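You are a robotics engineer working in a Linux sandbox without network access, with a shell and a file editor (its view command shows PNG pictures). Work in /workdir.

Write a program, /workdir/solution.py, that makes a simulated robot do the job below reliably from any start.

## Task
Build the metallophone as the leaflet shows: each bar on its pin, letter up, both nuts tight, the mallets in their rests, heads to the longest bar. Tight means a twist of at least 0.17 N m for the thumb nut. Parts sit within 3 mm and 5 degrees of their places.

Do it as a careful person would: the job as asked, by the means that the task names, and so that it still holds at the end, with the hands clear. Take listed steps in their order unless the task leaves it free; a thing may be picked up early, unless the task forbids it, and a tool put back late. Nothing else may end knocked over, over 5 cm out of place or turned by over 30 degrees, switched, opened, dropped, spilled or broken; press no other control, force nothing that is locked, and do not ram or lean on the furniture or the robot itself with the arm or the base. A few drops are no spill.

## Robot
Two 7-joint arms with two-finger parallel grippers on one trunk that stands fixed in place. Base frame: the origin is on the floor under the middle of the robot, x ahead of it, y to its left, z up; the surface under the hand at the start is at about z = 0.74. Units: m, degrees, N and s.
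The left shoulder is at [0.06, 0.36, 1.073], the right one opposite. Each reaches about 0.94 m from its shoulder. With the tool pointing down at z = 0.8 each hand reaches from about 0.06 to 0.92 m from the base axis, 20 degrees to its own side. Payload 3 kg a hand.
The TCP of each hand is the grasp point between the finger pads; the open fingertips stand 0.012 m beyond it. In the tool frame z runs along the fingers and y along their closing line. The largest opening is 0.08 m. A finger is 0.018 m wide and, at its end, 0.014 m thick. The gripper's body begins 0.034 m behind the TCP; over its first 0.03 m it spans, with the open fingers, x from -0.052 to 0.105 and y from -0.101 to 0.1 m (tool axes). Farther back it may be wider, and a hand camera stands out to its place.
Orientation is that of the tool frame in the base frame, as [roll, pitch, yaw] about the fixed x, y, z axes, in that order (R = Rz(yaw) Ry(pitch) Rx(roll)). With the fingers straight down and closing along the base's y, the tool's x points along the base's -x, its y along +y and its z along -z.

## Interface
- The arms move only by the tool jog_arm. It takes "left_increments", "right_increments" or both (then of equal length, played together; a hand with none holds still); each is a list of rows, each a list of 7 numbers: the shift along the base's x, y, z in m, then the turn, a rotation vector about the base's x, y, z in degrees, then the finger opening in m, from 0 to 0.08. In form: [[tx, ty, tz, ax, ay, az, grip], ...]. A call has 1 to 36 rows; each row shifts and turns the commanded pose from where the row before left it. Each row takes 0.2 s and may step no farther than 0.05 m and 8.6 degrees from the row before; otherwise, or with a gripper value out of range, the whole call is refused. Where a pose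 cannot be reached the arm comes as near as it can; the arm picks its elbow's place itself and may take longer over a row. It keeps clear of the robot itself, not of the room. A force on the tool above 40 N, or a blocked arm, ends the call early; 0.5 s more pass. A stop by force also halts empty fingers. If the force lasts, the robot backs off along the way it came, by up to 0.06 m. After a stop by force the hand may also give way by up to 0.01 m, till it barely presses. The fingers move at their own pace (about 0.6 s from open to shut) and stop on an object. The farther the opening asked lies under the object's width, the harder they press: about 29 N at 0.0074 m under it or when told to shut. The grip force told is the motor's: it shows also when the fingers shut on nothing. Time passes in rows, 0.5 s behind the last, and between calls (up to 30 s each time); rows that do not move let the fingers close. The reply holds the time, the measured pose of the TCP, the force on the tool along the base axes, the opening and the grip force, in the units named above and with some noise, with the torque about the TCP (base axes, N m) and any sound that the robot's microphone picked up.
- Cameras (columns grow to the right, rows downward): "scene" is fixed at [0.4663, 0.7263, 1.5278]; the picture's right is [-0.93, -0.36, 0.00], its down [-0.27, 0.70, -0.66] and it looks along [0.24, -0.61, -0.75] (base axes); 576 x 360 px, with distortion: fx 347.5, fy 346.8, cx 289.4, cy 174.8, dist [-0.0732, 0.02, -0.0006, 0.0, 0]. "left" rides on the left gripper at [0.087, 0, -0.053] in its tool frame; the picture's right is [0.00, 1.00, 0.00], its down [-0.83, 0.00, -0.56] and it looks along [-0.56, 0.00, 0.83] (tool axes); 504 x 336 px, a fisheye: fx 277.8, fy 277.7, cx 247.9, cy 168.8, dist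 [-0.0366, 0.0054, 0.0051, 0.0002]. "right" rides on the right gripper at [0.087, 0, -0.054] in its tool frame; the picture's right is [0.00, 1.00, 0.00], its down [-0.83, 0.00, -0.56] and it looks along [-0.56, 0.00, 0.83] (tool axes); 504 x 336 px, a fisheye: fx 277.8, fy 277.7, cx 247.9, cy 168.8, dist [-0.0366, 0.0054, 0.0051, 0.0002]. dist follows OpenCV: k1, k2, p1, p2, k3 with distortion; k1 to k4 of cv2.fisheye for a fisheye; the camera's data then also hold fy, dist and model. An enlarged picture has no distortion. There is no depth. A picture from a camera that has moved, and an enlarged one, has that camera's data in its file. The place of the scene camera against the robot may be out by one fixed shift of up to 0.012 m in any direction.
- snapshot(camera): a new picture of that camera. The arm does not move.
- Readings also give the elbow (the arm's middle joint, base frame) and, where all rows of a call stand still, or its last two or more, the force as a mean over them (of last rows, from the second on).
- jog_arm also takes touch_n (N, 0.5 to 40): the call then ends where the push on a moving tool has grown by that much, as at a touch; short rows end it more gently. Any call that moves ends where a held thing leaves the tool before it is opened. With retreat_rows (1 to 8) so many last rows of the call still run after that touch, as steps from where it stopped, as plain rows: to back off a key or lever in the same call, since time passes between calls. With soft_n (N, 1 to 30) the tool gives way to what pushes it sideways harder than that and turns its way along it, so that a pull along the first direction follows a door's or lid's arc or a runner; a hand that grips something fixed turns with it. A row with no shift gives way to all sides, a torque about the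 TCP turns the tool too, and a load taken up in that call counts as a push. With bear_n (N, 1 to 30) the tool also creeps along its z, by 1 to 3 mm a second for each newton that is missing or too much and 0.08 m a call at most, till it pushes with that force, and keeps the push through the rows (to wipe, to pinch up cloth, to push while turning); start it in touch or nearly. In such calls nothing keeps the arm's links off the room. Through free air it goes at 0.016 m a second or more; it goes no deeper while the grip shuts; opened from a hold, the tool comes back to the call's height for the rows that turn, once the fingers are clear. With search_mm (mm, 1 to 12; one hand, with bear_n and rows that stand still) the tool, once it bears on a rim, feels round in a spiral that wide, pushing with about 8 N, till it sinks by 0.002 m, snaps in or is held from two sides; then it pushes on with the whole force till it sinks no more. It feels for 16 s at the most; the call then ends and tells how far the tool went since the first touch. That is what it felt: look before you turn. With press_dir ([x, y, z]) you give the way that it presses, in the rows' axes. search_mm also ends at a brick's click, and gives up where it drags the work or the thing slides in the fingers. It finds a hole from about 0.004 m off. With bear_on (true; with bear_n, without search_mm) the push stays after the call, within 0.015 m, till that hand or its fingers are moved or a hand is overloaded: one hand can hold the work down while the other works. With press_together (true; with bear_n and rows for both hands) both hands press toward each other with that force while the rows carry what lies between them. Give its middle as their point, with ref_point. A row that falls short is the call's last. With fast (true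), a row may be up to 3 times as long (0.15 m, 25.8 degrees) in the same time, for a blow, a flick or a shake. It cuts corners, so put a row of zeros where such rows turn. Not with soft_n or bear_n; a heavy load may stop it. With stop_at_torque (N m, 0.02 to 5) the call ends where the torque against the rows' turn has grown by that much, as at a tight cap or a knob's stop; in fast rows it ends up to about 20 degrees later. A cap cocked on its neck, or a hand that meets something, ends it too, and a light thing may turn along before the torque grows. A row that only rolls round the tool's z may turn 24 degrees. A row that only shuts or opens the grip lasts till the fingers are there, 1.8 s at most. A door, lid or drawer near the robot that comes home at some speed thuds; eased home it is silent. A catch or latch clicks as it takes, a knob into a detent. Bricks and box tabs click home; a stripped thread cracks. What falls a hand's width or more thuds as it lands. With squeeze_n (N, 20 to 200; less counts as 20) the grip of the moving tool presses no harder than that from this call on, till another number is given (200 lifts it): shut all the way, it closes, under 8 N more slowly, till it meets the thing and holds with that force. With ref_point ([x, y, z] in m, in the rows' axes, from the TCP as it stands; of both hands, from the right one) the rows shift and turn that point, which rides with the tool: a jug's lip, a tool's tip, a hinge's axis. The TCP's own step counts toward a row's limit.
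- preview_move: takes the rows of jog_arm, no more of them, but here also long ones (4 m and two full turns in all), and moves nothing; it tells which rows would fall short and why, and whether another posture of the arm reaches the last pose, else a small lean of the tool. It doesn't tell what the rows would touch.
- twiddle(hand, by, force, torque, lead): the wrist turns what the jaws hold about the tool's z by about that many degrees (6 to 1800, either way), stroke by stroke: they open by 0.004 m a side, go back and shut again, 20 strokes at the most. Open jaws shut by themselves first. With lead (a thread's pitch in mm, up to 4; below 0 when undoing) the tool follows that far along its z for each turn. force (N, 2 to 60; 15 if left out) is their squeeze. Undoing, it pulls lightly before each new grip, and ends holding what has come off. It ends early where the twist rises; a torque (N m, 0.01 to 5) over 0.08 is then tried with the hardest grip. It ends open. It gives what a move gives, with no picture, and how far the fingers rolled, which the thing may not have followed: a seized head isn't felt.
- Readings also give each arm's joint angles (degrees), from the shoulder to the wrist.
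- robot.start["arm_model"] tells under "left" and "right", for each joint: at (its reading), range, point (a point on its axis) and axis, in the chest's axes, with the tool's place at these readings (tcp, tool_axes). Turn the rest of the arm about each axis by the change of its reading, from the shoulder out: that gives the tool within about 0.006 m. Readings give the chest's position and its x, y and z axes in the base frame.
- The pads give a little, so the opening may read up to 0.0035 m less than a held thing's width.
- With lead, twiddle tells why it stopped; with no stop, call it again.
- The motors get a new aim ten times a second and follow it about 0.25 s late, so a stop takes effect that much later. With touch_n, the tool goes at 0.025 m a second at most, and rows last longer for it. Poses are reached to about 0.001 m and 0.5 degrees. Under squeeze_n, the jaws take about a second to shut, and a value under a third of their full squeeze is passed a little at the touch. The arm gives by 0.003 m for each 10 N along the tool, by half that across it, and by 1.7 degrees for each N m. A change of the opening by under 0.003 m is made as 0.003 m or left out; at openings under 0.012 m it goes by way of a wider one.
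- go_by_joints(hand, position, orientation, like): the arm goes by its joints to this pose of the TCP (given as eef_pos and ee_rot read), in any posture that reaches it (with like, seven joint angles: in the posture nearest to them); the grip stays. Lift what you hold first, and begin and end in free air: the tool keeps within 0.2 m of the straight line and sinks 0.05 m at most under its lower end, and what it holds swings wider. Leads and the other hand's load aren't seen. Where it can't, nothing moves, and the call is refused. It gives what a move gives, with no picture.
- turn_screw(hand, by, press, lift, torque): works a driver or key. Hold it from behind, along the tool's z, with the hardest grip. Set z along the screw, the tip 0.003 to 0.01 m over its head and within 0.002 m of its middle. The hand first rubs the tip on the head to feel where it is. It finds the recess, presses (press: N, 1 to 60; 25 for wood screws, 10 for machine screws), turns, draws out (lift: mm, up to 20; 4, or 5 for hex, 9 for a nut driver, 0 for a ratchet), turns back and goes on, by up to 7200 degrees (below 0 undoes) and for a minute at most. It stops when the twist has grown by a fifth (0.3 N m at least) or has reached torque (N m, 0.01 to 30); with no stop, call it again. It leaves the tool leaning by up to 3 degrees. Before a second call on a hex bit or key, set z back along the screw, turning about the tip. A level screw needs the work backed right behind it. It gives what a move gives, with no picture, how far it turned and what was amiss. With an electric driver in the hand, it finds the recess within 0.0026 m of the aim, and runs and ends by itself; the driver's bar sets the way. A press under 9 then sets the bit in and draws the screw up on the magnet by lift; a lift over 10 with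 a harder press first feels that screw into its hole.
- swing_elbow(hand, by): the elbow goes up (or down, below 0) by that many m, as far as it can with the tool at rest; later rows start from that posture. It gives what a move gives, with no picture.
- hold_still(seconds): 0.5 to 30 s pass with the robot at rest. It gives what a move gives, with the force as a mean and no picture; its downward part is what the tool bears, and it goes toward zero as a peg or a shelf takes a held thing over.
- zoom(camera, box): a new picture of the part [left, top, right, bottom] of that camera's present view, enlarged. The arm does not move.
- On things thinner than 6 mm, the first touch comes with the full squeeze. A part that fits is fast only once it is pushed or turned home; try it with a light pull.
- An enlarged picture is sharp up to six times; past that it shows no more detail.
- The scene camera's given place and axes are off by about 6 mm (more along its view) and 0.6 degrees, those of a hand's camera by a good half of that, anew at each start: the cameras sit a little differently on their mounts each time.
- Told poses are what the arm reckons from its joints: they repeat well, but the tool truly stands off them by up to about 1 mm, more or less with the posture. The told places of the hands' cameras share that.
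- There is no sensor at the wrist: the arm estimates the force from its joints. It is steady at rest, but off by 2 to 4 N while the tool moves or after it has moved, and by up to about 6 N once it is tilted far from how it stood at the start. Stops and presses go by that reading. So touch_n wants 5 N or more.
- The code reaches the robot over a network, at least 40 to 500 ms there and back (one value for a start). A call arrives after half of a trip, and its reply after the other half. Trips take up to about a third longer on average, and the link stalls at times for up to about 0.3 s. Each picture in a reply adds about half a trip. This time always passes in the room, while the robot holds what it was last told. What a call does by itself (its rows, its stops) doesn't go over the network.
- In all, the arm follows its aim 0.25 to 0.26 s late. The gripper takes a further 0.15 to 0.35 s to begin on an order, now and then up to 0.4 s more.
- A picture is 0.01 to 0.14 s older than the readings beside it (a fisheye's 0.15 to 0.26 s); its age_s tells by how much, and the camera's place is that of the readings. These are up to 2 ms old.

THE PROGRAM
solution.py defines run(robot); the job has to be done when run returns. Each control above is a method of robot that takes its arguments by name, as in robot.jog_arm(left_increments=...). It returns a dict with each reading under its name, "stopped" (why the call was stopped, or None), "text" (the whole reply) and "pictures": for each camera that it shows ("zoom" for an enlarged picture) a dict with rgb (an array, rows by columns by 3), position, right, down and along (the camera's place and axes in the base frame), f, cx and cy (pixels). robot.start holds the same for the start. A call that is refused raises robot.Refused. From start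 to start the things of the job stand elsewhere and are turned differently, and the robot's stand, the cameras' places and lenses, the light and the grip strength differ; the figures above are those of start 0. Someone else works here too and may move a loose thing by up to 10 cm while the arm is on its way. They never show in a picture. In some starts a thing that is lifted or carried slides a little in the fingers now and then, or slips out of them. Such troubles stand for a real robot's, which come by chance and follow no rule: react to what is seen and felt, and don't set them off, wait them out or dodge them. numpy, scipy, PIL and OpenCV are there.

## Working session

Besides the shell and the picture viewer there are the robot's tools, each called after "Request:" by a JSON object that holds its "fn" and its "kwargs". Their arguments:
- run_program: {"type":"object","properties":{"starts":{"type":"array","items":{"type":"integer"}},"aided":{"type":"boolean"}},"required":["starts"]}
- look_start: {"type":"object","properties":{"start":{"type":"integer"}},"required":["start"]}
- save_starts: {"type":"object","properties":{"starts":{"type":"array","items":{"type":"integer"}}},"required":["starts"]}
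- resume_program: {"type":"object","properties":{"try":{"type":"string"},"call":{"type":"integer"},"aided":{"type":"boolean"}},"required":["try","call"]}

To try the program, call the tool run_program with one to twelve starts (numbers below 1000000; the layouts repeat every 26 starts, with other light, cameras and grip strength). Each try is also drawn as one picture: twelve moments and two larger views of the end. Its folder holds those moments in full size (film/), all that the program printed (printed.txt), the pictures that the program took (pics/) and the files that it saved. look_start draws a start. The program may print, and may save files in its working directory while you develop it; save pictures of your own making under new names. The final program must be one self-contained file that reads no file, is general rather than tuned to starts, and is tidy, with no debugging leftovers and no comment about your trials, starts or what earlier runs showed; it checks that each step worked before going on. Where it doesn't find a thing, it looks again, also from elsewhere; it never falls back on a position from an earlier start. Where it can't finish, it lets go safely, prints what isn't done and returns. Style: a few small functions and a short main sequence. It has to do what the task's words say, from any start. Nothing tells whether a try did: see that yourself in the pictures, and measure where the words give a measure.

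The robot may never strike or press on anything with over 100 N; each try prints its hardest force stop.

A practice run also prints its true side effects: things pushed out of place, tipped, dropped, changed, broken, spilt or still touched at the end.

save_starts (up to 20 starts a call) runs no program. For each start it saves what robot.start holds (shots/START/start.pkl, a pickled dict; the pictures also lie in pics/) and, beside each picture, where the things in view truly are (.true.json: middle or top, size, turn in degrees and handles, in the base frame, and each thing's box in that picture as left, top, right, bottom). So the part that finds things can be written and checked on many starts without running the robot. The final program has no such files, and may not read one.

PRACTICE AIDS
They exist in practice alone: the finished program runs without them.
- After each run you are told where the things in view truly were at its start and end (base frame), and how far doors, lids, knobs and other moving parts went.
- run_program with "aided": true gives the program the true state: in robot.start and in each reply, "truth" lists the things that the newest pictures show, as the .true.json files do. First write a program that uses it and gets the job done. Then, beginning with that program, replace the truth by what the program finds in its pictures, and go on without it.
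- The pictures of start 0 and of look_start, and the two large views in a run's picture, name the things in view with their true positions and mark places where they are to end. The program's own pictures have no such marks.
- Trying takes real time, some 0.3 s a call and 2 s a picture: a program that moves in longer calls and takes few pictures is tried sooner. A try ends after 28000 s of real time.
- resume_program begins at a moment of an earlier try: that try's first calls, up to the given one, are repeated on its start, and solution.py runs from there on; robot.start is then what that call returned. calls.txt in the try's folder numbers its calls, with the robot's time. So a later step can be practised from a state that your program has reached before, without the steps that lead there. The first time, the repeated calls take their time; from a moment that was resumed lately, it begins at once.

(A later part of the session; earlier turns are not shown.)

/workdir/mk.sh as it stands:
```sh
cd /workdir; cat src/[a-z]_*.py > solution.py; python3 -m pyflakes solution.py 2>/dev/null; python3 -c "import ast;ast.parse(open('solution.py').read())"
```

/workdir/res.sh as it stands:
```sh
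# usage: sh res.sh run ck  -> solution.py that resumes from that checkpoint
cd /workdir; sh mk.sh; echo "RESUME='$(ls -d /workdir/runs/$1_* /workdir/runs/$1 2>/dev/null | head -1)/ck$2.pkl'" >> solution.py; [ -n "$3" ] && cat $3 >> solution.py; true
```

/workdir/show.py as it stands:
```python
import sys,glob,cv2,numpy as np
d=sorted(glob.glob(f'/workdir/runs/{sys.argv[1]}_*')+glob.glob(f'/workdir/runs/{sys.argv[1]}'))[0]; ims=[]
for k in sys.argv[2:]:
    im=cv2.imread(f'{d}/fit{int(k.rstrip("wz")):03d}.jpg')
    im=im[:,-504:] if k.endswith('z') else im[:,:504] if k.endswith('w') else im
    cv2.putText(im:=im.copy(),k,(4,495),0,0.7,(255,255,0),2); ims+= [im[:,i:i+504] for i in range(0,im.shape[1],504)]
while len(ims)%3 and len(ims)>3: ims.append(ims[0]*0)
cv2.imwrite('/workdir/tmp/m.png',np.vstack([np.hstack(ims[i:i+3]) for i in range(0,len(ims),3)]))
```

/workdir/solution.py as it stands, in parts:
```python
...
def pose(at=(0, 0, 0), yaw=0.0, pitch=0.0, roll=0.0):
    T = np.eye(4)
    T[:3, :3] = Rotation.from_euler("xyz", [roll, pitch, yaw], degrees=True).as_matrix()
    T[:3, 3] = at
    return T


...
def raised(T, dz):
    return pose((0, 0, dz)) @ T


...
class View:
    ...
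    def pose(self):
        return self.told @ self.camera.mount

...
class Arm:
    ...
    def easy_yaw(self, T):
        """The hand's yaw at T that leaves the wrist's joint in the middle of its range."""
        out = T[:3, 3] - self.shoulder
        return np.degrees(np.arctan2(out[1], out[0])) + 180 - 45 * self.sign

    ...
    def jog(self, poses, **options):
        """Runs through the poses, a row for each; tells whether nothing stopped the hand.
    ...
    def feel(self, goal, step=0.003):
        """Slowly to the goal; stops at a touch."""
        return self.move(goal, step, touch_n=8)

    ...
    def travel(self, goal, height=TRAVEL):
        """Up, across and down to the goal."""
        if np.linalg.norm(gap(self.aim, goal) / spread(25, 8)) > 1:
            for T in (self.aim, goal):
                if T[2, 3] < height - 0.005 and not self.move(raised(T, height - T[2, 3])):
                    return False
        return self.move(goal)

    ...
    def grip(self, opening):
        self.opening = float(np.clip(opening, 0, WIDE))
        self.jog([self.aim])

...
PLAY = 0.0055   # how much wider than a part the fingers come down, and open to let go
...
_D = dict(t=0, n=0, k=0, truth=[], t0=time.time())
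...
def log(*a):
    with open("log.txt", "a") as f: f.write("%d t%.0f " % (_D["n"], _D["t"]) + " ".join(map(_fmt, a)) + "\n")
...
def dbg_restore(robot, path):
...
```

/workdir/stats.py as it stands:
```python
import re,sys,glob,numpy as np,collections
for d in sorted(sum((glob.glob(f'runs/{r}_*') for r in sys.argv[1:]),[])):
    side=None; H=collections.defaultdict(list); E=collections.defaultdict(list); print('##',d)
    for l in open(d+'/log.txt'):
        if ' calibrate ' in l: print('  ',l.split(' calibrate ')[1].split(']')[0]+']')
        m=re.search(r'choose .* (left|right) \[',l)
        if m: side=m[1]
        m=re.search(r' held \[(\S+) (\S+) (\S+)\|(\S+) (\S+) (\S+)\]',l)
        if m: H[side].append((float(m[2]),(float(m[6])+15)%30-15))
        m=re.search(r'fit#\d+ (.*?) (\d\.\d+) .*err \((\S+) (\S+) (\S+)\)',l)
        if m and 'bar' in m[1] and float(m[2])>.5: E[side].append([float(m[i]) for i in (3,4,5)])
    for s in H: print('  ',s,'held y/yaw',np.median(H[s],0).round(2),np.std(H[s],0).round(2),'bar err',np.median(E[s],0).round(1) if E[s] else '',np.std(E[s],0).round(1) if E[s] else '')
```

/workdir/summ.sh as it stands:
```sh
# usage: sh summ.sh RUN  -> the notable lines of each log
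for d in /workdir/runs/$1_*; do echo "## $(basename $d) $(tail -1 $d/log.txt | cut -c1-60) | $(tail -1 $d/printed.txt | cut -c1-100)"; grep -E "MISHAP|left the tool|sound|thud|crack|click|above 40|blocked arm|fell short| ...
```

Request:
{"fn": "run_program", "kwargs": {"starts": [0,5,13,3], "aided": true}}

```text
start 0: the program ran to its end; ended at 1660 s after 661 calls; force stops 0; side effects: none; picture: runs/027_start0/film.png
truly, at the start (base frame, m): metallophone frame middle [0.755, 0.057, 0.784], turned 177.0 degrees; pin rail middle [0.765, 0.438, 0.77], turned 0.0 degrees; keeper strip middle [0.748, -0.272, 0.759], turned 1.0 degrees; red tone bar middle [0.838, -0.159, 0.757], turned -89.0 degrees; orange tone bar middle [0.673, 0.385, 0.757], turned -90.0 degrees; yellow tone bar middle [0.858, 0.327, 0.757], turned -90.0 degrees; green tone bar middle [0.654, -0.222, 0.757], turned -89.0 degrees; teal tone bar middle [0.858, 0.385, 0.757], turned -90.0 degrees; blue tone bar middle [0.653, -0.164, 0.757], turned -89.0 degrees; purple tone bar middle [0.673, 0.327, 0.757], turned -90.0 degrees; white tone bar middle [0.839, -0.217, 0.757], turned -89.0 degrees; mallet middle [0.765, 0.483, 0.758], turned 180.0 degrees; mallet middle [0.749, -0.318, 0.758], turned -179.0 degrees; thumb nut middle [0.608, 0.481, 0.751], turned 180.0 degrees; thumb nut middle [0.755, -0.22, 0.751], turned -146.0 degrees; keeper tray middle [0.747, -0.237, 0.749], turned -89.0 degrees
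truly, at the end (base frame, m): metallophone frame middle [0.679, 0.083, 0.784], turned -90.0 degrees; pin rail middle [0.751, 0.083, 0.79], turned -90.0 degrees; keeper strip middle [0.752, 0.082, 0.812], turned 90.0 degrees; red tone bar middle [0.71, 0.216, 0.791], turned -89.0 degrees; orange tone bar middle [0.712, 0.178, 0.791], turned -89.0 degrees; yellow tone bar middle [0.714, 0.139, 0.791], turned -90.0 degrees; green tone bar middle [0.716, 0.101, 0.791], turned -89.0 degrees; teal tone bar middle [0.718, 0.063, 0.791], turned -89.0 degrees; blue tone bar middle [0.72, 0.026, 0.791], turned -91.0 degrees; purple tone bar middle [0.722, -0.013, 0.791], turned -89.0 degrees; white tone bar middle [0.723, -0.05, 0.791], turned -90.0 degrees; mallet middle [0.614, 0.082, 0.768], turned -90.0 degrees; mallet middle [0.585, 0.082, 0.768], turned -90.0 degrees; thumb nut middle [0.75, 0.253, 0.823], turned 149.0 degrees; thumb nut middle [0.752, -0.087, 0.823], turned -173.0 degrees; pin rail tray middle [0.765, 0.403, 0.749], turned -90.0 degrees
The metallophone is built.

start 5: the program ran to its end; ended at 1211 s after 660 calls; force stops 0; side effects: none; picture: runs/027_start5/film.png
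truly, at the start (base frame, m): metallophone frame middle [0.807, 0.088, 0.784], turned -88.0 degrees; pin rail middle [0.765, 0.438, 0.77], turned 0.0 degrees; keeper strip middle [0.765, -0.278, 0.759], turned 0.0 degrees; red tone bar middle [0.858, -0.167, 0.757], turned -90.0 degrees; orange tone bar middle [0.673, 0.385, 0.757], turned -90.0 degrees; yellow tone bar middle [0.857, 0.327, 0.757], turned -90.0 degrees; green tone bar middle [0.672, -0.225, 0.757], turned -90.0 degrees; teal tone bar middle [0.858, 0.385, 0.757], turned -90.0 degrees; blue tone bar middle [0.672, -0.167, 0.757], turned -90.0 degrees; purple tone bar middle [0.673, 0.327, 0.757], turned -90.0 degrees; white tone bar middle [0.858, -0.225, 0.757], turned -90.0 degrees; mallet middle [0.765, 0.484, 0.758], turned -180.0 degrees; mallet middle [0.765, -0.324, 0.758], turned 180.0 degrees; thumb nut middle [0.595, 0.499, 0.752], turned -57.0 degrees; thumb nut middle [0.562, -0.33, 0.749], turned 12.0 degrees; keeper tray middle [0.765, -0.243, 0.749], turned -90.0 degrees
truly, at the end (base frame, m): metallophone frame middle [0.679, 0.079, 0.784], turned -90.0 degrees; pin rail middle [0.752, 0.079, 0.79], turned -90.0 degrees; keeper strip middle [0.752, 0.079, 0.812], turned -90.0 degrees; red tone bar middle [0.709, 0.212, 0.791], turned -90.0 degrees; orange tone bar middle [0.712, 0.174, 0.791], turned -90.0 degrees; yellow tone bar middle [0.715, 0.136, 0.791], turned -90.0 degrees; green tone bar middle [0.716, 0.099, 0.791], turned -91.0 degrees; teal tone bar middle [0.719, 0.06, 0.791], turned -91.0 degrees; blue tone bar middle [0.72, 0.024, 0.791], turned -91.0 degrees; purple tone bar middle [0.723, -0.016, 0.791], turned -89.0 degrees; white tone bar middle [0.723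, -0.054, 0.791], turned -90.0 degrees; mallet middle [0.765, 0.484, 0.758], turned 180.0 degrees; mallet middle [0.765, -0.324, 0.758], turned 180.0 degrees; thumb nut middle [0.751, 0.249, 0.823], turned -86.0 degrees; thumb nut middle [0.562, -0.329, 0.749], turned 14.0 degrees; pin rail tray middle [0.765, 0.403, 0.749], turned -90.0 degrees
Not done: the thumb nut isn't in its place. Not in place: thumb nut, mallet, mallet

start 13: the program ran to its end; ended at 1535 s after 626 calls; force stops 0; side effects: none; picture: runs/027_start13/film.png
truly, at the start (base frame, m): metallophone frame middle [0.753, -0.022, 0.784], turned -87.0 degrees; pin rail middle [0.851, 0.326, 0.77], turned -1.0 degrees; keeper strip middle [0.771, -0.38, 0.759], turned -1.0 degrees; red tone bar middle [0.865, -0.271, 0.757], turned -91.0 degrees; orange tone bar middle [0.673, 0.285, 0.757], turned -90.0 degrees; yellow tone bar middle [0.858, 0.227, 0.757], turned -90.0 degrees; green tone bar middle [0.679, -0.326, 0.757], turned -91.0 degrees; teal tone bar middle [0.858, 0.285, 0.757], turned -90.0 degrees; blue tone bar middle [0.68, -0.268, 0.757], turned -91.0 degrees; purple tone bar middle [0.673, 0.227, 0.757], turned -90.0 degrees; white tone bar middle [0.864, -0.329, 0.757], turned -91.0 degrees; mallet middle [0.765, 0.384, 0.758], turned 180.0 degrees; mallet middle [0.77, -0.426, 0.758], turned 179.0 degrees; thumb nut middle [0.605, 0.339, 0.751], turned 98.0 degrees; thumb nut middle [0.613, -0.421, 0.751], turned 179.0 degrees; keeper tray middle [0.771, -0.345, 0.749], turned -91.0 degrees
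truly, at the end (base frame, m): metallophone frame middle [0.68, -0.021, 0.784], turned -90.0 degrees; pin rail middle [0.752, -0.021, 0.79], turned -90.0 degrees; keeper strip middle [0.753, -0.021, 0.812], turned 90.0 degrees; red tone bar middle [0.711, 0.112, 0.791], turned -91.0 degrees; orange tone bar middle [0.713, 0.075, 0.791], turned -90.0 degrees; yellow tone bar middle [0.715, 0.037, 0.791], turned -90.0 degrees; green tone bar middle [0.717, -0.002, 0.791], turned -91.0 degrees; teal tone bar middle [0.719, -0.04, 0.791], turned -91.0 degrees; blue tone bar middle [0.72, -0.076, 0.791], turned -91.0 degrees; purple tone bar middle [0.722, -0.115, 0.791], turned -90.0 degrees; white tone bar middle [0.723, -0.153, 0.791], turned -90.0 degrees; mallet middle [0.616, -0.02, 0.768], turned -90.0 degrees; mallet middle [0.586, -0.023, 0.768], turned -90.0 degrees; thumb nut middle [0.752, 0.149, 0.823], turned 64.0 degrees; thumb nut middle [0.752, -0.191, 0.823], turned 146.0 degrees; keeper tray middle [0.771, -0.345, 0.749], turned -91.0 degrees
The metallophone is built.

start 3: the program ran to its end; ended at 1459 s after 722 calls; force stops 1, the hardest at 40 N; side effects: none; picture: runs/027_start3/film.png
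truly, at the start (base frame, m): metallophone frame middle [0.76, 0.135, 0.784], turned -171.0 degrees; pin rail middle [0.765, 0.488, 0.77], turned 0.0 degrees; keeper strip middle [0.751, -0.232, 0.759], turned -4.0 degrees; red tone bar middle [0.85, -0.127, 0.757], turned -94.0 degrees; orange tone bar middle [0.673, 0.435, 0.757], turned -90.0 degrees; yellow tone bar middle [0.858, 0.377, 0.757], turned -90.0 degrees; green tone bar middle [0.662, -0.173, 0.757], turned -94.0 degrees; teal tone bar middle [0.858, 0.435, 0.757], turned -90.0 degrees; blue tone bar middle [0.665, -0.115, 0.757], turned -94.0 degrees; purple tone bar middle [0.673, 0.377, 0.757], turned -90.0 degrees; white tone bar middle [0.846, -0.185, 0.757], turned -94.0 degrees; mallet middle [0.765, 0.533, 0.758], turned 180.0 degrees; mallet middle [0.747, -0.277, 0.758], turned 176.0 degrees; thumb nut middle [0.608, 0.531, 0.751], turned 180.0 degrees; thumb nut middle [0.58, -0.118, 0.751], turned -152.0 degrees; pin rail tray middle [0.765, 0.453, 0.749], turned -90.0 degrees
truly, at the end (base frame, m): metallophone frame middle [0.679, 0.132, 0.784], turned -90.0 degrees; pin rail middle [0.751, 0.133, 0.79], turned -89.0 degrees; keeper strip middle [0.751, 0.132, 0.812], turned 90.0 degrees; red tone bar middle [0.708, 0.266, 0.791], turned -89.0 degrees; orange tone bar middle [0.712, 0.226, 0.791], turned -88.0 degrees; yellow tone bar middle [0.714, 0.189, 0.791], turned -90.0 degrees; green tone bar middle [0.715, 0.152, 0.791], turned -90.0 degrees; teal tone bar middle [0.718, 0.113, 0.791], turned -87.0 degrees; blue tone bar middle [0.72, 0.077, 0.791], turned -91.0 degrees; purple tone bar middle [0.722, 0.038, 0.791], turned -89.0 degrees; white tone bar middle [0.724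, 0.0, 0.791], turned -89.0 degrees; mallet middle [0.615, 0.131, 0.768], turned -90.0 degrees; mallet middle [0.585, 0.131, 0.768], turned -90.0 degrees; thumb nut middle [0.75, 0.302, 0.823], turned 157.0 degrees; thumb nut middle [0.752, -0.038, 0.823], turned 170.0 degrees; pin rail tray middle [0.767, 0.453, 0.749], turned -90.0 degrees
The metallophone is built.
```

```bash
cd /workdir; sh summ.sh 027 20; grep -h -E "UNWIND|twists|offset (mallet|keeper|thumb)" runs/027*/log.txt | cut -c1-260
```

```text
## 027_start0 661 t1660 END real 1377 | The metallophone is built.
## 027_start13 626 t1534 END real 1325 | The metallophone is built.
## 027_start3 722 t1459 END real 1339 | The metallophone is built.
179 t343 MISHAP orange bar it isn't where it was
## 027_start5 660 t1211 END real 1110 | Not done: the thumb nut isn't in its place. Not in place: thumb nut, mallet, mallet
421 t712 MISHAP keeper strip it isn't where it was
582 t1120 MISHAP thumb nut it isn't where it was
589 t1127 MISHAP thumb nut it isn't where it was
596 t1138 MISHAP thumb nut it isn't where it was
604 t1146 MISHAP thumb nut it isn't where it was
612 t1158 MISHAP thumb nut it isn't where it was
619 t1166 MISHAP thumb nut it isn't where it was
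626 t1172 MISHAP thumb nut it isn't where it was
639 t1185 MISHAP thumb nut it isn't where it was
647 t1193 MISHAP thumb nut it isn't where it was
655 t1201 MISHAP thumb nut it isn't where it was
462 t1007 offset keeper strip (0.34 0.27 -1.52 1.04 -1.05 -0.01)
491 t1125 offset thumb nut (-0.45 0.23 2.78 0.11 -0.56 0.17)
511 t1247 twists [0.07 -0.02 -0.11 0.06 0.14 0.2 0.15 0.14 0.27 0.28 0.3 0.32] [23.2 23.2 22.8 22.4 22.4 22.4 22.4 22.4 22.4 22.4 22.8 22.8]
516 t1252 offset thumb nut (0.72 0.03 -0.22 0.42 -0.15 0.18)
546 t1360 offset thumb nut (-0.26 0.41 3.2 -0.02 0.02 -0.28)
561 t1478 twists [0.14 0.09 0.24 0.19 0.08 0.42 0.43] [22.8 22.4 22.4 22.4 22.4 22.4 22.4]
566 t1484 offset thumb nut (0.55 -0.48 1.24 -0.27 -0.19 -0.28)
603 t1549 offset mallet (0.02 0.5 0.65 -0.01 -0.62 -0.49)
644 t1614 offset mallet (0.86 -0.15 -1.6 0.01 0.48 -0.51)
660 t1650 offset mallet (0.08 0.57 -0.98 0.02 0.6 -0.15)
434 t878 offset keeper strip (1.3 0.49 -0.04 0.5 -0.45 -0.13)
464 t998 offset thumb nut (-0.54 -0.04 4.59 -0.64 -0.44 0.13)
476 t1119 twists [0.34 0.24 0.31 0.3] [22.5 22.5 22.5 22.5]
481 t1124 offset thumb nut (-1.51 -1.49 2.2 -0.64 0.15 0.13)
492 t1156 twists [-0.15 0.04 0.26 0.55 0.4] [22.5 22.5 22.5 22.5 22.5]
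497 t1161 offset thumb nut (-1.59 -1.57 2.25 -0.71 0.45 0.12)
528 t1266 offset thumb nut (0.82 -0.1 2.19 -0.06 -0.28 0.01)
539 t1384 twists [0.37 0.42 0.51] [23.0 23.0 23.0]
544 t1389 offset thumb nut (-0.02 0.15 0.5 -0.13 -0.32 0.01)
581 t1452 offset mallet (-0.5 0.24 -0.74 -0.02 -0.24 -0.43)
618 t1506 offset mallet (-0.83 0.31 -1.55 0.01 0.54 0.25)
625 t1524 offset mallet (0 -0.45 -0.64 0 0.04 -0.3)
471 t781 offset keeper strip (3.01 -150.92 -36.77 0.01 0.1 1.37)
525 t884 offset keeper strip (2.43 0.22 -1.22 -0.15 0.01 -0.34)
554 t990 offset thumb nut (2.39 -0.25 3.32 -0.55 -0.2 0.27)
571 t1104 twists [-0.1 -0.05 -0.11 0.08 0.07 0.24 0.21 0.23 0.49] [23.9 23.8 23.6 23.2 23.0 22.6 22.6 22.6 22.6]
576 t1109 offset thumb nut (-0.57 0.41 1.24 -0.38 0.05 0.27)
607 t1213 offset thumb nut (-1.23 -0.67 2.15 -0.22 1.11 0.06)
635 t1333 twists [0.19 0.23 0.19 0.14 0.13 0.04 0.07 0.12 0.07 0.14 -0.08 0.01 0.02 -0.05 0.13 0.16 0.12 0.27 0.17 0.27] [23.9 24.1 24.1 24.3 24.3 24.1 24.1 24.1 23.9 23.9 23.8 23.6 23.2 23.0 22.6 22.6 22.6 23.0 23.2 23.4]
640 t1337 offset thumb nut (0.91 -1.74 1.59 -0.07 0.54 0.06)
677 t1388 offset mallet (-0.61 0.28 -0.78 -0 -0.51 -0.39)
714 t1433 offset mallet (1.07 -0.94 -1.35 0.01 0.42 -0.11)
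721 t1450 offset mallet (-0.05 -0.12 -0.31 0.01 0.03 -0)
464 t771 offset keeper strip (0.53 -151.23 -35.52 -0.04 0.11 1.17)
510 t866 offset keeper strip (0.36 0.44 -0.79 -0.37 0.05 0.05)
544 t980 offset thumb nut (-0.53 0.15 3.52 -0.68 -0.45 0.1)
572 t1103 twists [0.1 0.1 0.08 0.05 -0.02 0.02 -0.05 0.03 -0.09 -0.18 -0.14 -0.27 -0.06 -0.07 0.25 0.16 0.14 0.1 0.19 0.25] [24.4 24.4 24.4 24.4 24.1 24.1 24.1 23.8 23.8 23.5 23.2 22.9 22.9 22.9 22.9 22.9 23.2 23.5 23.5 23.8]
577 t1107 offset thumb nut (-0.83 0.43 0.72 -1.08 -0.19 0.09)
```

```bash
cd /workdir && grep -n -B12 -A6 "above\|40 N" runs/027_start3/log.txt | cut -c1-200 | head -60; sed -n '/^577 .*=====/,$p' runs/027_start5/log.txt | cut -c1-170 | head -24; grep -B5 -A5 MISHAP runs/027_start3/log.txt | cut -c1-170; grep -B5 -A5 "MISHAP keeper" runs/027_start5/log.txt | cut -c1-170
```

```text
310-506 t836 align 0.31 (-0.25 0.06 28.96 0.14 -0.01 0.04)
311-513 t872   fit#146 keeper strip 0.98 [752.3 131.4 806.2|-0.0 -0.1 -89.9] d (0 -0.1 0.5 0 -0 0.3) err (-0.7 -1.6 -0.8) tilt 0
312-513 t872 held [0.1 -0.3 -6.7|-0.0 -0.0 -179.6]
313-513 t872 lowered 0 (-0.03 -0.3 1.93 -0.04 -0.12 0.14) (-1.2 2.9 -0.8)
314-525 t884   fit#147 frame 0.52 [680.4 131.3 738.0|-0.0 -0.0 -89.6] d (0.1 -0.1 0.7 -0 -0 0.4) err (-0.6 -1.7 -1.5) tilt 0
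315-525 t884   fit#148 keeper strip 0.7 [752.7 129.4 803.7|-0.2 0.0 -89.9] d (2 0.1 -0.6 -0.2 0 0.1) err (-0.3 -3.6 -3.3) tilt 0
316-525 t884 offset keeper strip (2.43 0.22 -1.22 -0.15 0.01 -0.34)
317-525 t884 ===== thumb nut
318-525 t884 CHECKPOINT 525
319-525 t884 choose thumb nut 1 left [0.0 0.0 13.5|0.0 0.0 90.0] [751.2 301.8 814.9|-0.0 0.0 0.4] [26.5 55.0 1.6 58.4 -1.7 66.5 -61.8]
320-529 t898   fit#149 thumb nut 0.8 [609.0 528.7 744.2|0.1 -0.1 -0.0] d (1.6 -0.5 0.9 0.1 -0.2 0) err (1 -2.3 -0.3) tilt 0
321-534 t903   fit#150 thumb nut 0.74 [608.9 527.7 742.6|-0.5 -0.1 0.0] d (-0.1 -1 -1.5 -0.6 -0 0) err (0.9 -3.2 -1.9) tilt 0
322:537 t908 STOP jog_arm stopped in row 1 (left hand): the force on the tool passed its limit at 40 N (the readings are from after the stop); the commanded pose is now the measured one
323:537 t908 TEXT jog_arm stops so far: 1, the hardest at 40 N
324-537 t908 gripped 0.027 [0.3 0.5 -14.5|-0.5 -0.2 -90.0] (-0.3 -0.6 1 0.1 -0 -0) (1.6 -1 -2)
325:538 t909 TEXT jog_arm stops so far: 1, the hardest at 40 N
326:539 t911 TEXT jog_arm stops so far: 1, the hardest at 40 N
327:540 t914 TEXT jog_arm stops so far: 1, the hardest at 40 N
328-542 t914   fit#151 thumb nut 0.75 [751.8 301.9 851.5|-0.1 0.0 0.2] d (0.2 0 0.3 -0 0.1 -0) err (-0.2 -3.1 -1) tilt 1
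329-542 t914 held [0.3 -0.2 -14.2|-0.0 0.1 -90.0]
330-542 t914   fit#152 frame 0.61 [682.9 132.2 738.7|-0.0 -0.0 -88.9] d (-0.8 2.5 0.7 0 0 0.7) err (1.9 -0.8 -0.8) tilt 0
331-542 t914 stud 0.99 (2.44 -0.07 0) [751.5 301.1 815.7|-0.0 -0.0 -88.9]
332-542 t914 align 0.81 (0.32 0.75 35.87 -0.11 0.03 -0.94)
333:543 t918 TEXT jog_arm stops so far: 1, the hardest at 40 N
334-545 t918   fit#153 thumb nut 0.82 [751.5 301.6 837.5|-0.1 -0.0 1.2] d (0.1 0 -0.3 -0 -0 0) err (0.5 -3.4 -1) tilt 1
335-545 t918 held [0.3 -0.3 -14.4|-0.0 0.1 -90.0]
336-545 t918   fit#154 frame 0.56 [682.7 130.9 738.6|0.0 -0.0 -88.9] d (1.2 -0.3 -0.1 0 -0 -0) err (1.7 -2.1 -0.9) tilt 0
337-545 t918 stud 0.84 (1.03 0.1 0) [751.5 301.3 815.6|0.0 -0.0 -88.9]
338-545 t918 align 0.32 (0.03 0.32 21.9 -0.12 -0.01 0.08)
339:546 t924 TEXT jog_arm stops so far: 1, the hardest at 40 N
340-548 t924   fit#155 thumb nut 0.81 [751.3 301.0 821.6|-0.1 0.1 1.2] d (0.1 -0 -0.1 0 0.1 -0) err (0.3 -3 -0.9) tilt 0
341-548 t924 held [0.3 -0.4 -14.5|0.0 0.2 -90.0]
342-548 t924 lowered 5.8 (-0.14 -0.29 6.02 -0.09 0.06 0.08) (-1 -0.8 -3)
343:549 t985 TEXT twiddle stops so far: 1, the hardest at 40 N / fingers rolled: 900.0 / strokes: 7
344:550 t986 TEXT jog_arm stops so far: 1, the hardest at 40 N
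345:551 t988 TEXT jog_arm stops so far: 1, the hardest at 40 N
346:552 t990 TEXT jog_arm stops so far: 1, the hardest at 40 N
347-554 t990   fit#156 frame 0.55 [681.6 132.6 738.2|-0.0 0.0 -89.1] d (-1.7 -1.1 -0.4 -0 0 -0.3) err (1.6 -0.4 -1.3) tilt 0
348-554 t990   fit#157 thumb nut 0.79 [750.8 301.3 818.5|-0.2 0.6 1.1] d (-0.6 -1 2.9 -0.2 0.6 -0) err (-0.1 -2.7 -2) tilt 0
349-554 t990 offset thumb nut (2.39 -0.25 3.32 -0.55 -0.2 0.27)
350:555 t996 TEXT jog_arm stops so far: 1, the hardest at 40 N
351:556 t998 TEXT jog_arm stops so far: 1, the hardest at 40 N
352:557 t1000 TEXT jog_arm stops so far: 1, the hardest at 40 N
353:558 t1060 TEXT twiddle stops so far: 1, the hardest at 40 N / fingers rolled: 1080.0 / strokes: 7
354:559 t1067 TEXT jog_arm stops so far: 1, the hardest at 40 N
355-560 t1090 STOP twiddle the twist at the wrist rose to the torque asked for
356:560 t1090 TEXT twiddle stops so far: 1, the hardest at 40 N / fingers rolled: 156.0 / strokes: 4
357:561 t1096 TEXT jog_arm stops so far: 1, the hardest at 40 N
358:562 t1097 TEXT jog_arm stops so far: 1, the hardest at 40 N
359:563 t1098 TEXT jog_arm stops so far: 1, the hardest at 40 N
360:564 t1099 TEXT jog_arm stops so far: 1, the hardest at 40 N
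361:565 t1100 TEXT jog_arm stops so far: 1, the hardest at 40 N
362:566 t1100 TEXT jog_arm stops so far: 1, the hardest at 40 N
363:567 t1101 TEXT jog_arm stops so far: 1, the hardest at 40 N
364:568 t1102 TEXT jog_arm stops so far: 1, the hardest at 40 N
365:569 t1103 TEXT jog_arm stops so far: 1, the hardest at 40 N
366:570 t1104 TEXT jog_arm stops so far: 1, the hardest at 40 N
367:571 t1104 TEXT jog_arm stops so far: 1, the hardest at 40 N
368-571 t1104 twists [-0.1 -0.05 -0.11 0.08 0.07 0.24 0.21 0.23 0.49] [23.9 23.8 23.6 23.2 23.0 22.6 22.6 22.6 22.6]
369:572 t1106 TEXT jog_arm stops so far: 1, the hardest at 40 N
577 t1107 ===== thumb nut
577 t1107 CHECKPOINT 577
577 t1107 choose thumb nut 1 right [0.0 0.0 13.5|0.0 0.0 -90.0] [753.9 -91.9 816.5|-0.0 -0.0 0.5] [-21.0 16.8 3.7 103.9 -1.0 59.7 -16.8]
582 t1120   fit#152 thumb nut 0.31 [559.6 -324.5 737.3|0.3 -0.2 -0.0] d (1.1 3.1 -7.6 0.3 -0.1 0) err (-2.4 4.5 -5.2) tilt 28
582 t1120 MISHAP thumb nut it isn't where it was
586 t1124 recognise thumb nut 0.94 [563.6 -358.3 791.1|-0.7 0.8 -0.0] err (1.6 -29.2 48.6) tilt 28
586 t1124 choose thumb nut 1 right [0.0 0.0 13.5|0.0 0.0 -90.0] [753.9 -91.9 816.5|-0.0 -0.0 0.5] [-21.6 -3.0 16.1 133.1 1.0 49.8 -96.0]
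589 t1127   fit#153 thumb nut 0.39 [564.2 -361.0 786.9|-0.8 0.9 -0.0] d (0.7 -2.7 -4.3 -0.1 0.1 -0) err (2.3 -31.9 44.4) tilt 28
589 t1127 MISHAP thumb nut it isn't where it was
593 t1131 recognise thumb nut 0.97 [564.4 -359.2 785.3|1.3 -0.3 -0.0] err (2.3 -30.3 42.8) tilt 28
593 t1131 choose thumb nut 3 right [0.0 0.0 13.5|0.0 0.0 90.0] [753.9 -91.9 816.5|-0.0 -0.0 0.5] [-22.5 -1.5 13.6 131.4 0.4 50.1 -99.0]
596 t1138   fit#154 thumb nut 0.01 [564.2 -359.2 785.5|1.3 -0.3 -0.0] d (-0.1 0 0.1 -0 0 -0) err (2.2 -30.3 43) tilt 28
596 t1138 MISHAP thumb nut it isn't where it was
600 t1143 recognise thumb nut 0.84 [559.2 -326.7 744.2|-0.0 0.2 -0.0] err (-2.8 2.3 1.7) tilt 28
600 t1143 choose thumb nut 3 right [0.0 0.0 13.5|0.0 0.0 90.0] [753.9 -91.9 816.5|-0.0 -0.0 0.5] [-5.1 -1.3 14.2 131.3 0.2 49.8 98.8]
604 t1146   fit#155 thumb nut 0.36 [560.5 -334.3 735.2|-0.0 0.2 -0.0] d (1.3 -7.6 -9 -0 -0 -0) err (-1.5 -5.3 -7.3) tilt 28
604 t1146 MISHAP thumb nut it isn't where it was
608 t1151 recognise thumb nut 0.74 [559.1 -327.0 745.7|0.0 -0.8 -0.0] err (-3 2 3.2) tilt 28
608 t1151 choose thumb nut 15 right [0.0 0.0 13.5|0.0 0.0 -120.0] [753.9 -91.9 816.5|-0.0 -0.0 0.5] [-1.5 -1.0 14.2 130.9 0.7 50.3 102.1]
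612 t1158   fit#156 thumb nut 0.3 [562.4 -326.0 738.6|0.2 -0.5 -0.0] d (3.2 1 -7.2 0.1 0.3 0) err (0.3 3 -3.9) tilt 28
612 t1158 MISHAP thumb nut it isn't where it was
616 t1163 recognise thumb nut 0.94 [549.0 -354.0 789.0|-0.4 0.0 -0.0] err (-13 -25 46.5) tilt 28
616 t1163 choose thumb nut 1 right [0.0 0.0 13.5|0.0 0.0 -90.0] [753.9 -91.9 816.5|-0.0 -0.0 0.5] [-20.0 -9.8 15.3 140.7 3.9 48.7 -67.5]
619 t1166   fit#157 thumb nut 0.24 [552.0 -352.0 794.8|-0.1 -0.1 -0.0] d (3 2 5.9 0.3 -0.1 -0) err (-10 -23 52.3) tilt 28
170 t333 ===== orange bar
170 t333 CHECKPOINT 170
170 t333 choose orange bar 3 left [0.0 0.0 11.0|0.0 0.0 0.0] [712.9 226.2 786.6|0.0 -0.0 0.7] [0.3 31.6 8.9 102.4 -6.3 46.4 -167.9]
174 t339   fit#29 orange bar 0.78 [672.6 433.3 752.9|-0.7 -0.5 0.3] d (1.2 -0.5 -2 0.3 -0.6 0.1) err (-0.5 -1.6 -1.1) tilt 0
179 t343   fit#30 orange bar 0.43 [672.6 433.4 752.8|-0.5 -0.4 0.3] d (0 0 -0 0.2 0.1 0) err (34.6 -11.6 -1.2) tilt 0
179 t343 MISHAP orange bar it isn't where it was
184 t349 recognise orange bar 1.26 [642.0 443.7 753.9|0.9 -1.4 -0.3] err (3.9 -1.4 -0.1) tilt 0
184 t349 choose orange bar 3 left [0.0 0.0 11.0|0.0 0.0 0.0] [712.9 226.2 786.6|0.0 -0.0 0.7] [-11.5 29.9 6.8 87.0 -4.1 63.3 -183.5]
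188 t354   fit#31 orange bar 0.88 [638.1 443.8 752.6|0.8 -0.7 -0.2] d (-3.9 0.1 -1.2 -0.2 0.7 0.1) err (0.1 -1.2 -1.4) tilt 0
193 t358   fit#32 orange bar 0.85 [637.9 443.8 752.5|0.8 -0.6 -0.2] d (-0.2 0 -0.1 0.1 0.2 0) err (-0.1 -1.2 -1.5) tilt 0
195 t363 STOP jog_arm stopped in row 9 (left hand): the force on the tool changed by as much as was asked; the c
405 t688 ===== keeper strip
405 t688 CHECKPOINT 405
405 t688 choose keeper strip 51 right [0.0 0.0 6.0|0.0 0.0 0.0] [600.1 78.0 771.9|-0.0 -0.0 -89.5] [-20.6 16.6 3.3 104.2 -1.0 59.3 -16.8]
416 t707   fit#123 keeper strip 0.63 [765.4 -278.2 753.1|0.4 0.5 179.8] d (0.6 -0.7 1.2 -1.1 -0.3 0.5) err (0.3 -0.1 -0.9) tilt 0
421 t712   fit#124 keeper strip 0.56 [765.7 -278.0 752.7|-0.2 0.5 179.8] d (-0.3 -0.1 -0.4 -0.7 0.1 0) err (0.6 -0.1 -1.3) tilt 0
421 t712 MISHAP keeper strip it isn't where it was
426 t719 recognise keeper strip 0.94 [778.2 -279.3 744.3|-0.1 -0.4 179.4] err (13.2 -1.3 -9.7) tilt 0
426 t719 choose keeper strip 114 right [0.0 0.0 13.7|0.0 -12.0 180.0] [600.1 78.0 771.9|0.0 0.0 90.5] [-3.0 18.3 11.4 105.2 -4.2 56.7 10.3]
436 t736   fit#125 keeper strip 0.76 [765.2 -278.0 753.3|-0.4 0.6 179.9] d (13.1 -1.2 8.8 -0.4 1 0.5) err (0.1 -0 -0.7) tilt 0
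441 t741   fit#126 keeper strip 0.76 [764.8 -278.0 753.8|-0.5 0.5 179.8] d (0.3 0.1 0.6 -0.1 -0.1 -0) err (-0.2 -0.1 -0.2) tilt 0
444 t747 gripped 0.0174 [-2.7 0.3 -13.4|-0.6 -11.5 -179.9] (-0.1 -0.3 -0 -0.1 0 -0) (2.6 -0.4 2.2)
```

```bash
cd /workdir && python3 stats.py 027; grep -h -E "fit#.* thumb" runs/027_start{0,13,3}/log.txt | cut -c1-140 | awk '{print $1,$6,$7,$8,$9,$10,$11,$(NF-4),$(NF-3),$(NF-2)}' | head -60; python3 show.py 027_start5 152 155 124
```

```text
## runs/027_start0
   left (0.93 4.65 -8.61 0.35 0.22 -0.25) [0.78 0.86 0.9 0.97 0.93 0.79 0.9 0.99]
   right (0.12 -0.21 1.46 -0.56 -0.25 0.22) [0.96 0.46 1.0 0.99 0.9 0.61 1.0 1.0]
   left held y/yaw [-0.6  0.1] [0.29 0.22] bar err [ 0.4 -0.1  0.3] [0.4 0.4 1.1]
   right held y/yaw [-1.4 -0.1] [0.55 0.15] bar err [-0.8  0.1  0.2] [0.7 0.3 0.4]
## runs/027_start13
   left (0.35 -4.64 -1.23 -0.42 0.15 0.06) [0.89 0.82 0.71 0.48 0.85 0.8 0.87 0.72]
   right (-2.26 1.25 -8.68 0.31 -0.05 -0.04) [0.73 0.94 0.84 0.95 0.82 0.96 0.84 0.9]
   left held y/yaw [-0.1  0. ] [0.42 0.15] bar err [ 0.1 -0.3 -0.9] [0.4 0.3 0.6]
   right held y/yaw [-0.4 -0.3] [0.22 0.19] bar err [-0.7  0.3 -0.3] [0.9 0.3 0.3]
## runs/027_start3
   left (-0.77 5.01 -4.62 0.53 0.12 -0.04) [0.82 0.86 0.93 0.8 0.81 0.67 0.95 0.98]
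   right (-0.26 -1.26 -6.14 -0.15 -0.26 -0.03) [0.82 0.5 0.9 0.96 0.61 0.8 0.93 1.0]
   left held y/yaw [-0.5  0.1] [0.21 0.19] bar err [-0.9 -1.3 -1.1] [0.5 0.4 1. ]
   right held y/yaw [ 0.  -0.3] [0.43 0.22] bar err [-0.1  0.4 -1.8] [0.6 0.6 0.6]
## runs/027_start5
   left (2.22 0.38 5.47 -0.09 0.36 -0.19) [0.92 0.9 0.91 0.78 0.82 0.74 0.88 1.0]
   right (-0.03 1.13 -6.62 -0.41 -0.24 0.19) [0.96 0.78 0.9 0.68 0.85 0.81 1.0 0.97]
   left held y/yaw [-0.3  0.1] [0.19 0.15] bar err [ 0.3 -0.2 -0.6] [0.5 0.3 0.5]
   right held y/yaw [0.1 0. ] [0.25 0.1 ] bar err [0.2 0.1 0.3] [0.5 0.3 0.3]
466 0.82 [608.8 480.2 745.4|-0.3 0.1 -0.0] (0.8 -0.7 0.9)
471 0.83 [608.8 479.6 744.6|-1.1 0.2 -0.0] (0.8 -1.3 0.1)
479 0.77 [751.3 251.4 853.3|-0.5 -0.4 0.1] (0.2 -1.5 -0.2)
482 0.79 [752.7 252.7 839.7|-0.1 -0.2 1.1] (0.7 -0.3 0.2)
485 0.79 [751.7 252.5 822.8|-0.1 -0.1 1.1] (0.6 -0.5 0.3)
491 0.75 [751.5 252.7 820.8|-0.6 -0.1 1.1] (0.5 -0.3 0.3)
516 0.77 [750.6 253.5 818.0|0.4 -0.2 -88.6] (0.5 0.5 1.5)
521 0.82 [752.9 -218.8 744.3|0.5 0.3 0.0] (-2 1.2 -0.2)
526 0.83 [753.1 -219.4 745.1|0.1 -0.0 -0.0] (-1.9 0.6 0.6)
534 0.81 [756.0 -85.6 854.2|-0.0 -0.0 1.4] (-2 0.4 0.7)
537 0.9 [750.1 -86.3 838.8|-0.0 0.5 0.4] (-1.8 0.7 0.3)
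540 0.83 [750.6 -86.3 823.3|0.1 0.1 0.4] (-1.4 0.7 0.8)
546 0.79 [751.7 -86.0 820.7|0.0 0.0 0.3] (-0.3 1 0.2)
566 0.88 [750.0 -87.0 817.2|-0.3 -0.2 -90.0] (-2 0 0.7)
439 0.76 [605.9 339.0 745.0|-0.1 0.2 -0.0] (0.9 0 0.5)
444 0.81 [605.9 338.5 744.4|-0.4 0.0 0.0] (0.9 -0.5 -0.1)
452 0.79 [753.6 149.0 852.1|0.1 0.2 0.0] (0.6 -1 -0.4)
455 0.76 [753.4 147.5 837.7|0.1 0.2 0.0] (0.5 -0.5 -0.8)
458 0.77 [753.5 148.0 822.0|0.1 0.1 0.1] (0.5 -1 -0.5)
464 0.71 [753.5 148.3 819.6|-0.4 0.6 0.0] (0.5 -0.6 -0.9)
481 0.81 [752.5 149.7 817.2|-0.6 0.1 -90.1] (0.6 -0.4 0.7)
497 0.81 [752.8 150.0 817.3|-0.7 0.4 -90.1] (0.8 -0.1 0.8)
502 0.8 [612.3 -420.5 744.8|-0.1 0.3 0.0] (-0.7 0.5 0.3)
507 0.8 [612.5 -420.7 744.9|-0.2 0.2 0.0] (-0.5 0.4 0.4)
516 0.8 [752.2 -191.6 851.8|-0.1 -0.1 -0.4] (-0.8 0.4 0.3)
519 0.8 [751.7 -190.0 838.4|-0.1 -0.1 -0.4] (-0.3 -0 -0.1)
522 0.87 [751.5 -190.3 823.1|-0.2 0.1 -0.4] (-0.5 -0.3 0.6)
528 0.84 [751.5 -191.2 819.6|-0.3 0.1 -0.4] (-0.5 -1.2 -0.9)
544 0.82 [751.4 -190.5 816.1|-0.1 -0.3 -90.4] (-0.6 0.5 -0.4)
529 0.8 [609.0 528.7 744.2|0.1 -0.1 -0.0] (1 -2.3 -0.3)
534 0.74 [608.9 527.7 742.6|-0.5 -0.1 0.0] (0.9 -3.2 -1.9)
542 0.75 [751.8 301.9 851.5|-0.1 0.0 0.2] (-0.2 -3.1 -1)
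545 0.82 [751.5 301.6 837.5|-0.1 -0.0 1.2] (0.5 -3.4 -1)
548 0.81 [751.3 301.0 821.6|-0.1 0.1 1.2] (0.3 -3 -0.9)
554 0.79 [750.8 301.3 818.5|-0.2 0.6 1.1] (-0.1 -2.7 -2)
576 0.79 [750.2 301.7 816.2|-0.4 0.1 -88.9] (0.2 -1.3 -0.3)
581 0.78 [579.5 -118.0 743.6|-0.1 -0.5 -0.0] (-0.5 1 -0.9)
586 0.81 [579.6 -118.5 744.2|-0.4 -0.7 0.0] (-0.5 0.6 -0.3)
595 0.76 [754.3 -38.9 851.2|-0.1 -0.2 0.7] (-0.7 0.1 -1.3)
598 0.72 [753.4 -36.0 838.1|0.1 -0.5 0.2] (-0.7 0.9 -0.4)
601 0.78 [752.8 -36.5 822.1|0.1 -0.2 -0.2] (-0.3 0.5 -0.4)
607 0.7 [753.0 -34.2 817.1|1.1 0.2 -0.0] (0 2.6 -3.4)
640 0.74 [752.2 -36.2 816.2|-0.1 0.5 -89.9] (0.2 1.7 -0.3)
```

View /workdir/tmp/m.png

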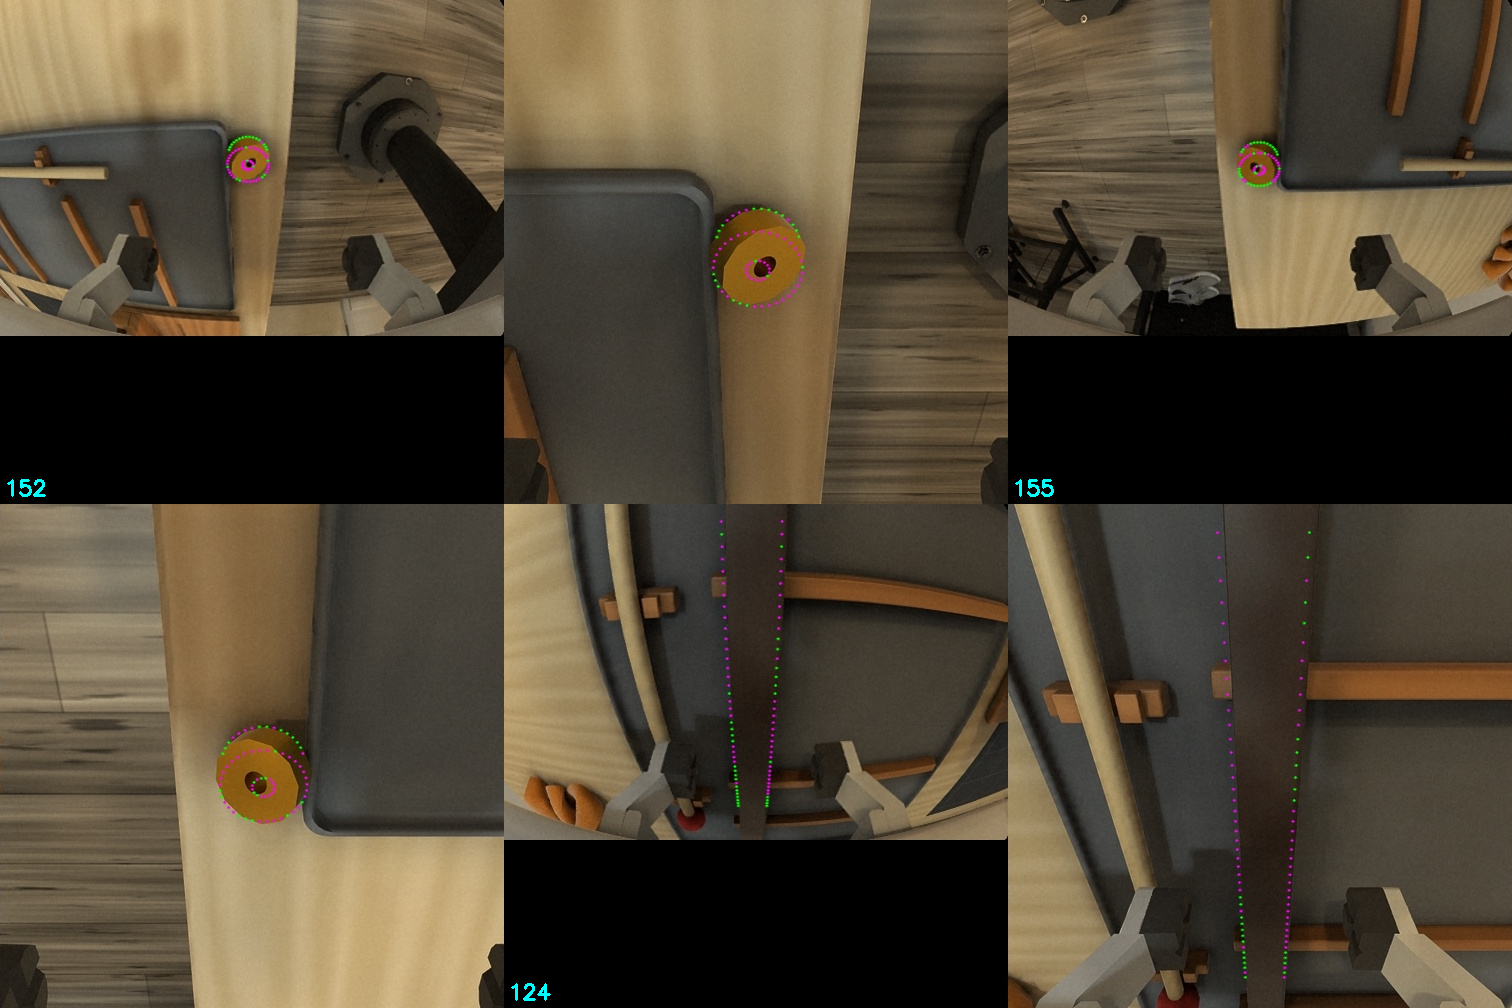

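```bash
cd /workdir && cat > tmp/exp_tw.py <<'E'

def run(robot):
    bench = dbg_restore(robot, RESUME); nut = bench.nuts[0]; arm = bench.arms[0]
    def yaw():
        arm.robot.snapshot(camera="left")
        t = min([t for t in _D["truth"] if "nut" in t["name"]], key=lambda t: np.linalg.norm(nut.pose[:3, 3] - t["centre"])); return t["yaw"]
    def sweep(n, d, tag, every=0):
        out = []
        for i in range(n):
            arm.jog([arm.aim @ pose(yaw=d)]); out.append((arm.twist, round(arm.width * 1000, 1), yaw() if every and i % every == 0 else None))
        log(tag, "mean", round(np.mean([o[0] for o in out]), 3), [o[0] for o in out])
        if every: log("   w", [o[1] for o in out]); log("   yaw", [o[2] for o in out if o[2] is not None])
    arm.opening = nut.width + 2 * PLAY
    hand = pose((*nut.pose[:2, 3], (bench.frame.pose @ nut.seat)[2, 3] + 0.016), arm.easy_yaw(nut.pose) + 40)
    arm.travel(raised(hand, 0.02)); arm.feel(hand)
    sweep(46, -2, "open fwd"); sweep(46, 2, "open back")
    arm.grip(0); log("grip", arm.robot.hold_still(seconds=0.5)["left_grip_force"], yaw())
    sweep(46, -2, "shut fwd", 3); sweep(46, 2, "shut back", 2); sweep(46, -2, "shut fwd", 2)
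E
sh res.sh 027_start5 577 tmp/exp_tw.py; tail -25 solution.py | head -3
```

```text
def run(robot):
    global Bench, survey, bring_frame_near
    if "RESUME" in globals():
```

Request:
{"fn": "resume_program", "kwargs": {"try": "027_start5", "call": 577, "aided": true}}

```text
start 5: the program ran to its end; ended at 1301 s after 298 calls; force stops 0; side effects: mp nut0 is still touched; picture: runs/028_start5/film.png
truly, at the start (base frame, m): metallophone frame middle [0.807, 0.088, 0.784], turned -88.0 degrees; pin rail middle [0.765, 0.438, 0.77], turned 0.0 degrees; keeper strip middle [0.765, -0.278, 0.759], turned 0.0 degrees; red tone bar middle [0.858, -0.167, 0.757], turned -90.0 degrees; orange tone bar middle [0.673, 0.385, 0.757], turned -90.0 degrees; yellow tone bar middle [0.857, 0.327, 0.757], turned -90.0 degrees; green tone bar middle [0.672, -0.225, 0.757], turned -90.0 degrees; teal tone bar middle [0.858, 0.385, 0.757], turned -90.0 degrees; blue tone bar middle [0.672, -0.167, 0.757], turned -90.0 degrees; purple tone bar middle [0.673, 0.327, 0.757], turned -90.0 degrees; white tone bar middle [0.858, -0.225, 0.757], turned -90.0 degrees; mallet middle [0.765, 0.484, 0.758], turned -180.0 degrees; mallet middle [0.765, -0.324, 0.758], turned 180.0 degrees; thumb nut middle [0.595, 0.499, 0.752], turned -57.0 degrees; thumb nut middle [0.562, -0.33, 0.749], turned 12.0 degrees; keeper tray middle [0.765, -0.243, 0.749], turned -90.0 degrees
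truly, at the end (base frame, m): metallophone frame middle [0.679, 0.079, 0.784], turned -90.0 degrees; pin rail middle [0.752, 0.079, 0.79], turned -90.0 degrees; keeper strip middle [0.752, 0.079, 0.812], turned -90.0 degrees; red tone bar middle [0.709, 0.212, 0.791], turned -90.0 degrees; orange tone bar middle [0.712, 0.174, 0.791], turned -90.0 degrees; yellow tone bar middle [0.715, 0.136, 0.791], turned -90.0 degrees; green tone bar middle [0.717, 0.099, 0.791], turned -91.0 degrees; teal tone bar middle [0.719, 0.06, 0.791], turned -91.0 degrees; blue tone bar middle [0.72, 0.024, 0.791], turned -91.0 degrees; purple tone bar middle [0.723, -0.016, 0.791], turned -89.0 degrees; white tone bar middle [0.723, -0.054, 0.791], turned -90.0 degrees; mallet middle [0.765, 0.484, 0.758], turned 180.0 degrees; mallet middle [0.765, -0.324, 0.758], turned 180.0 degrees; thumb nut middle [0.751, 0.249, 0.823], turned -85.0 degrees; thumb nut middle [0.562, -0.329, 0.749], turned 14.0 degrees; pin rail tray middle [0.765, 0.403, 0.749], turned -90.0 degrees
```

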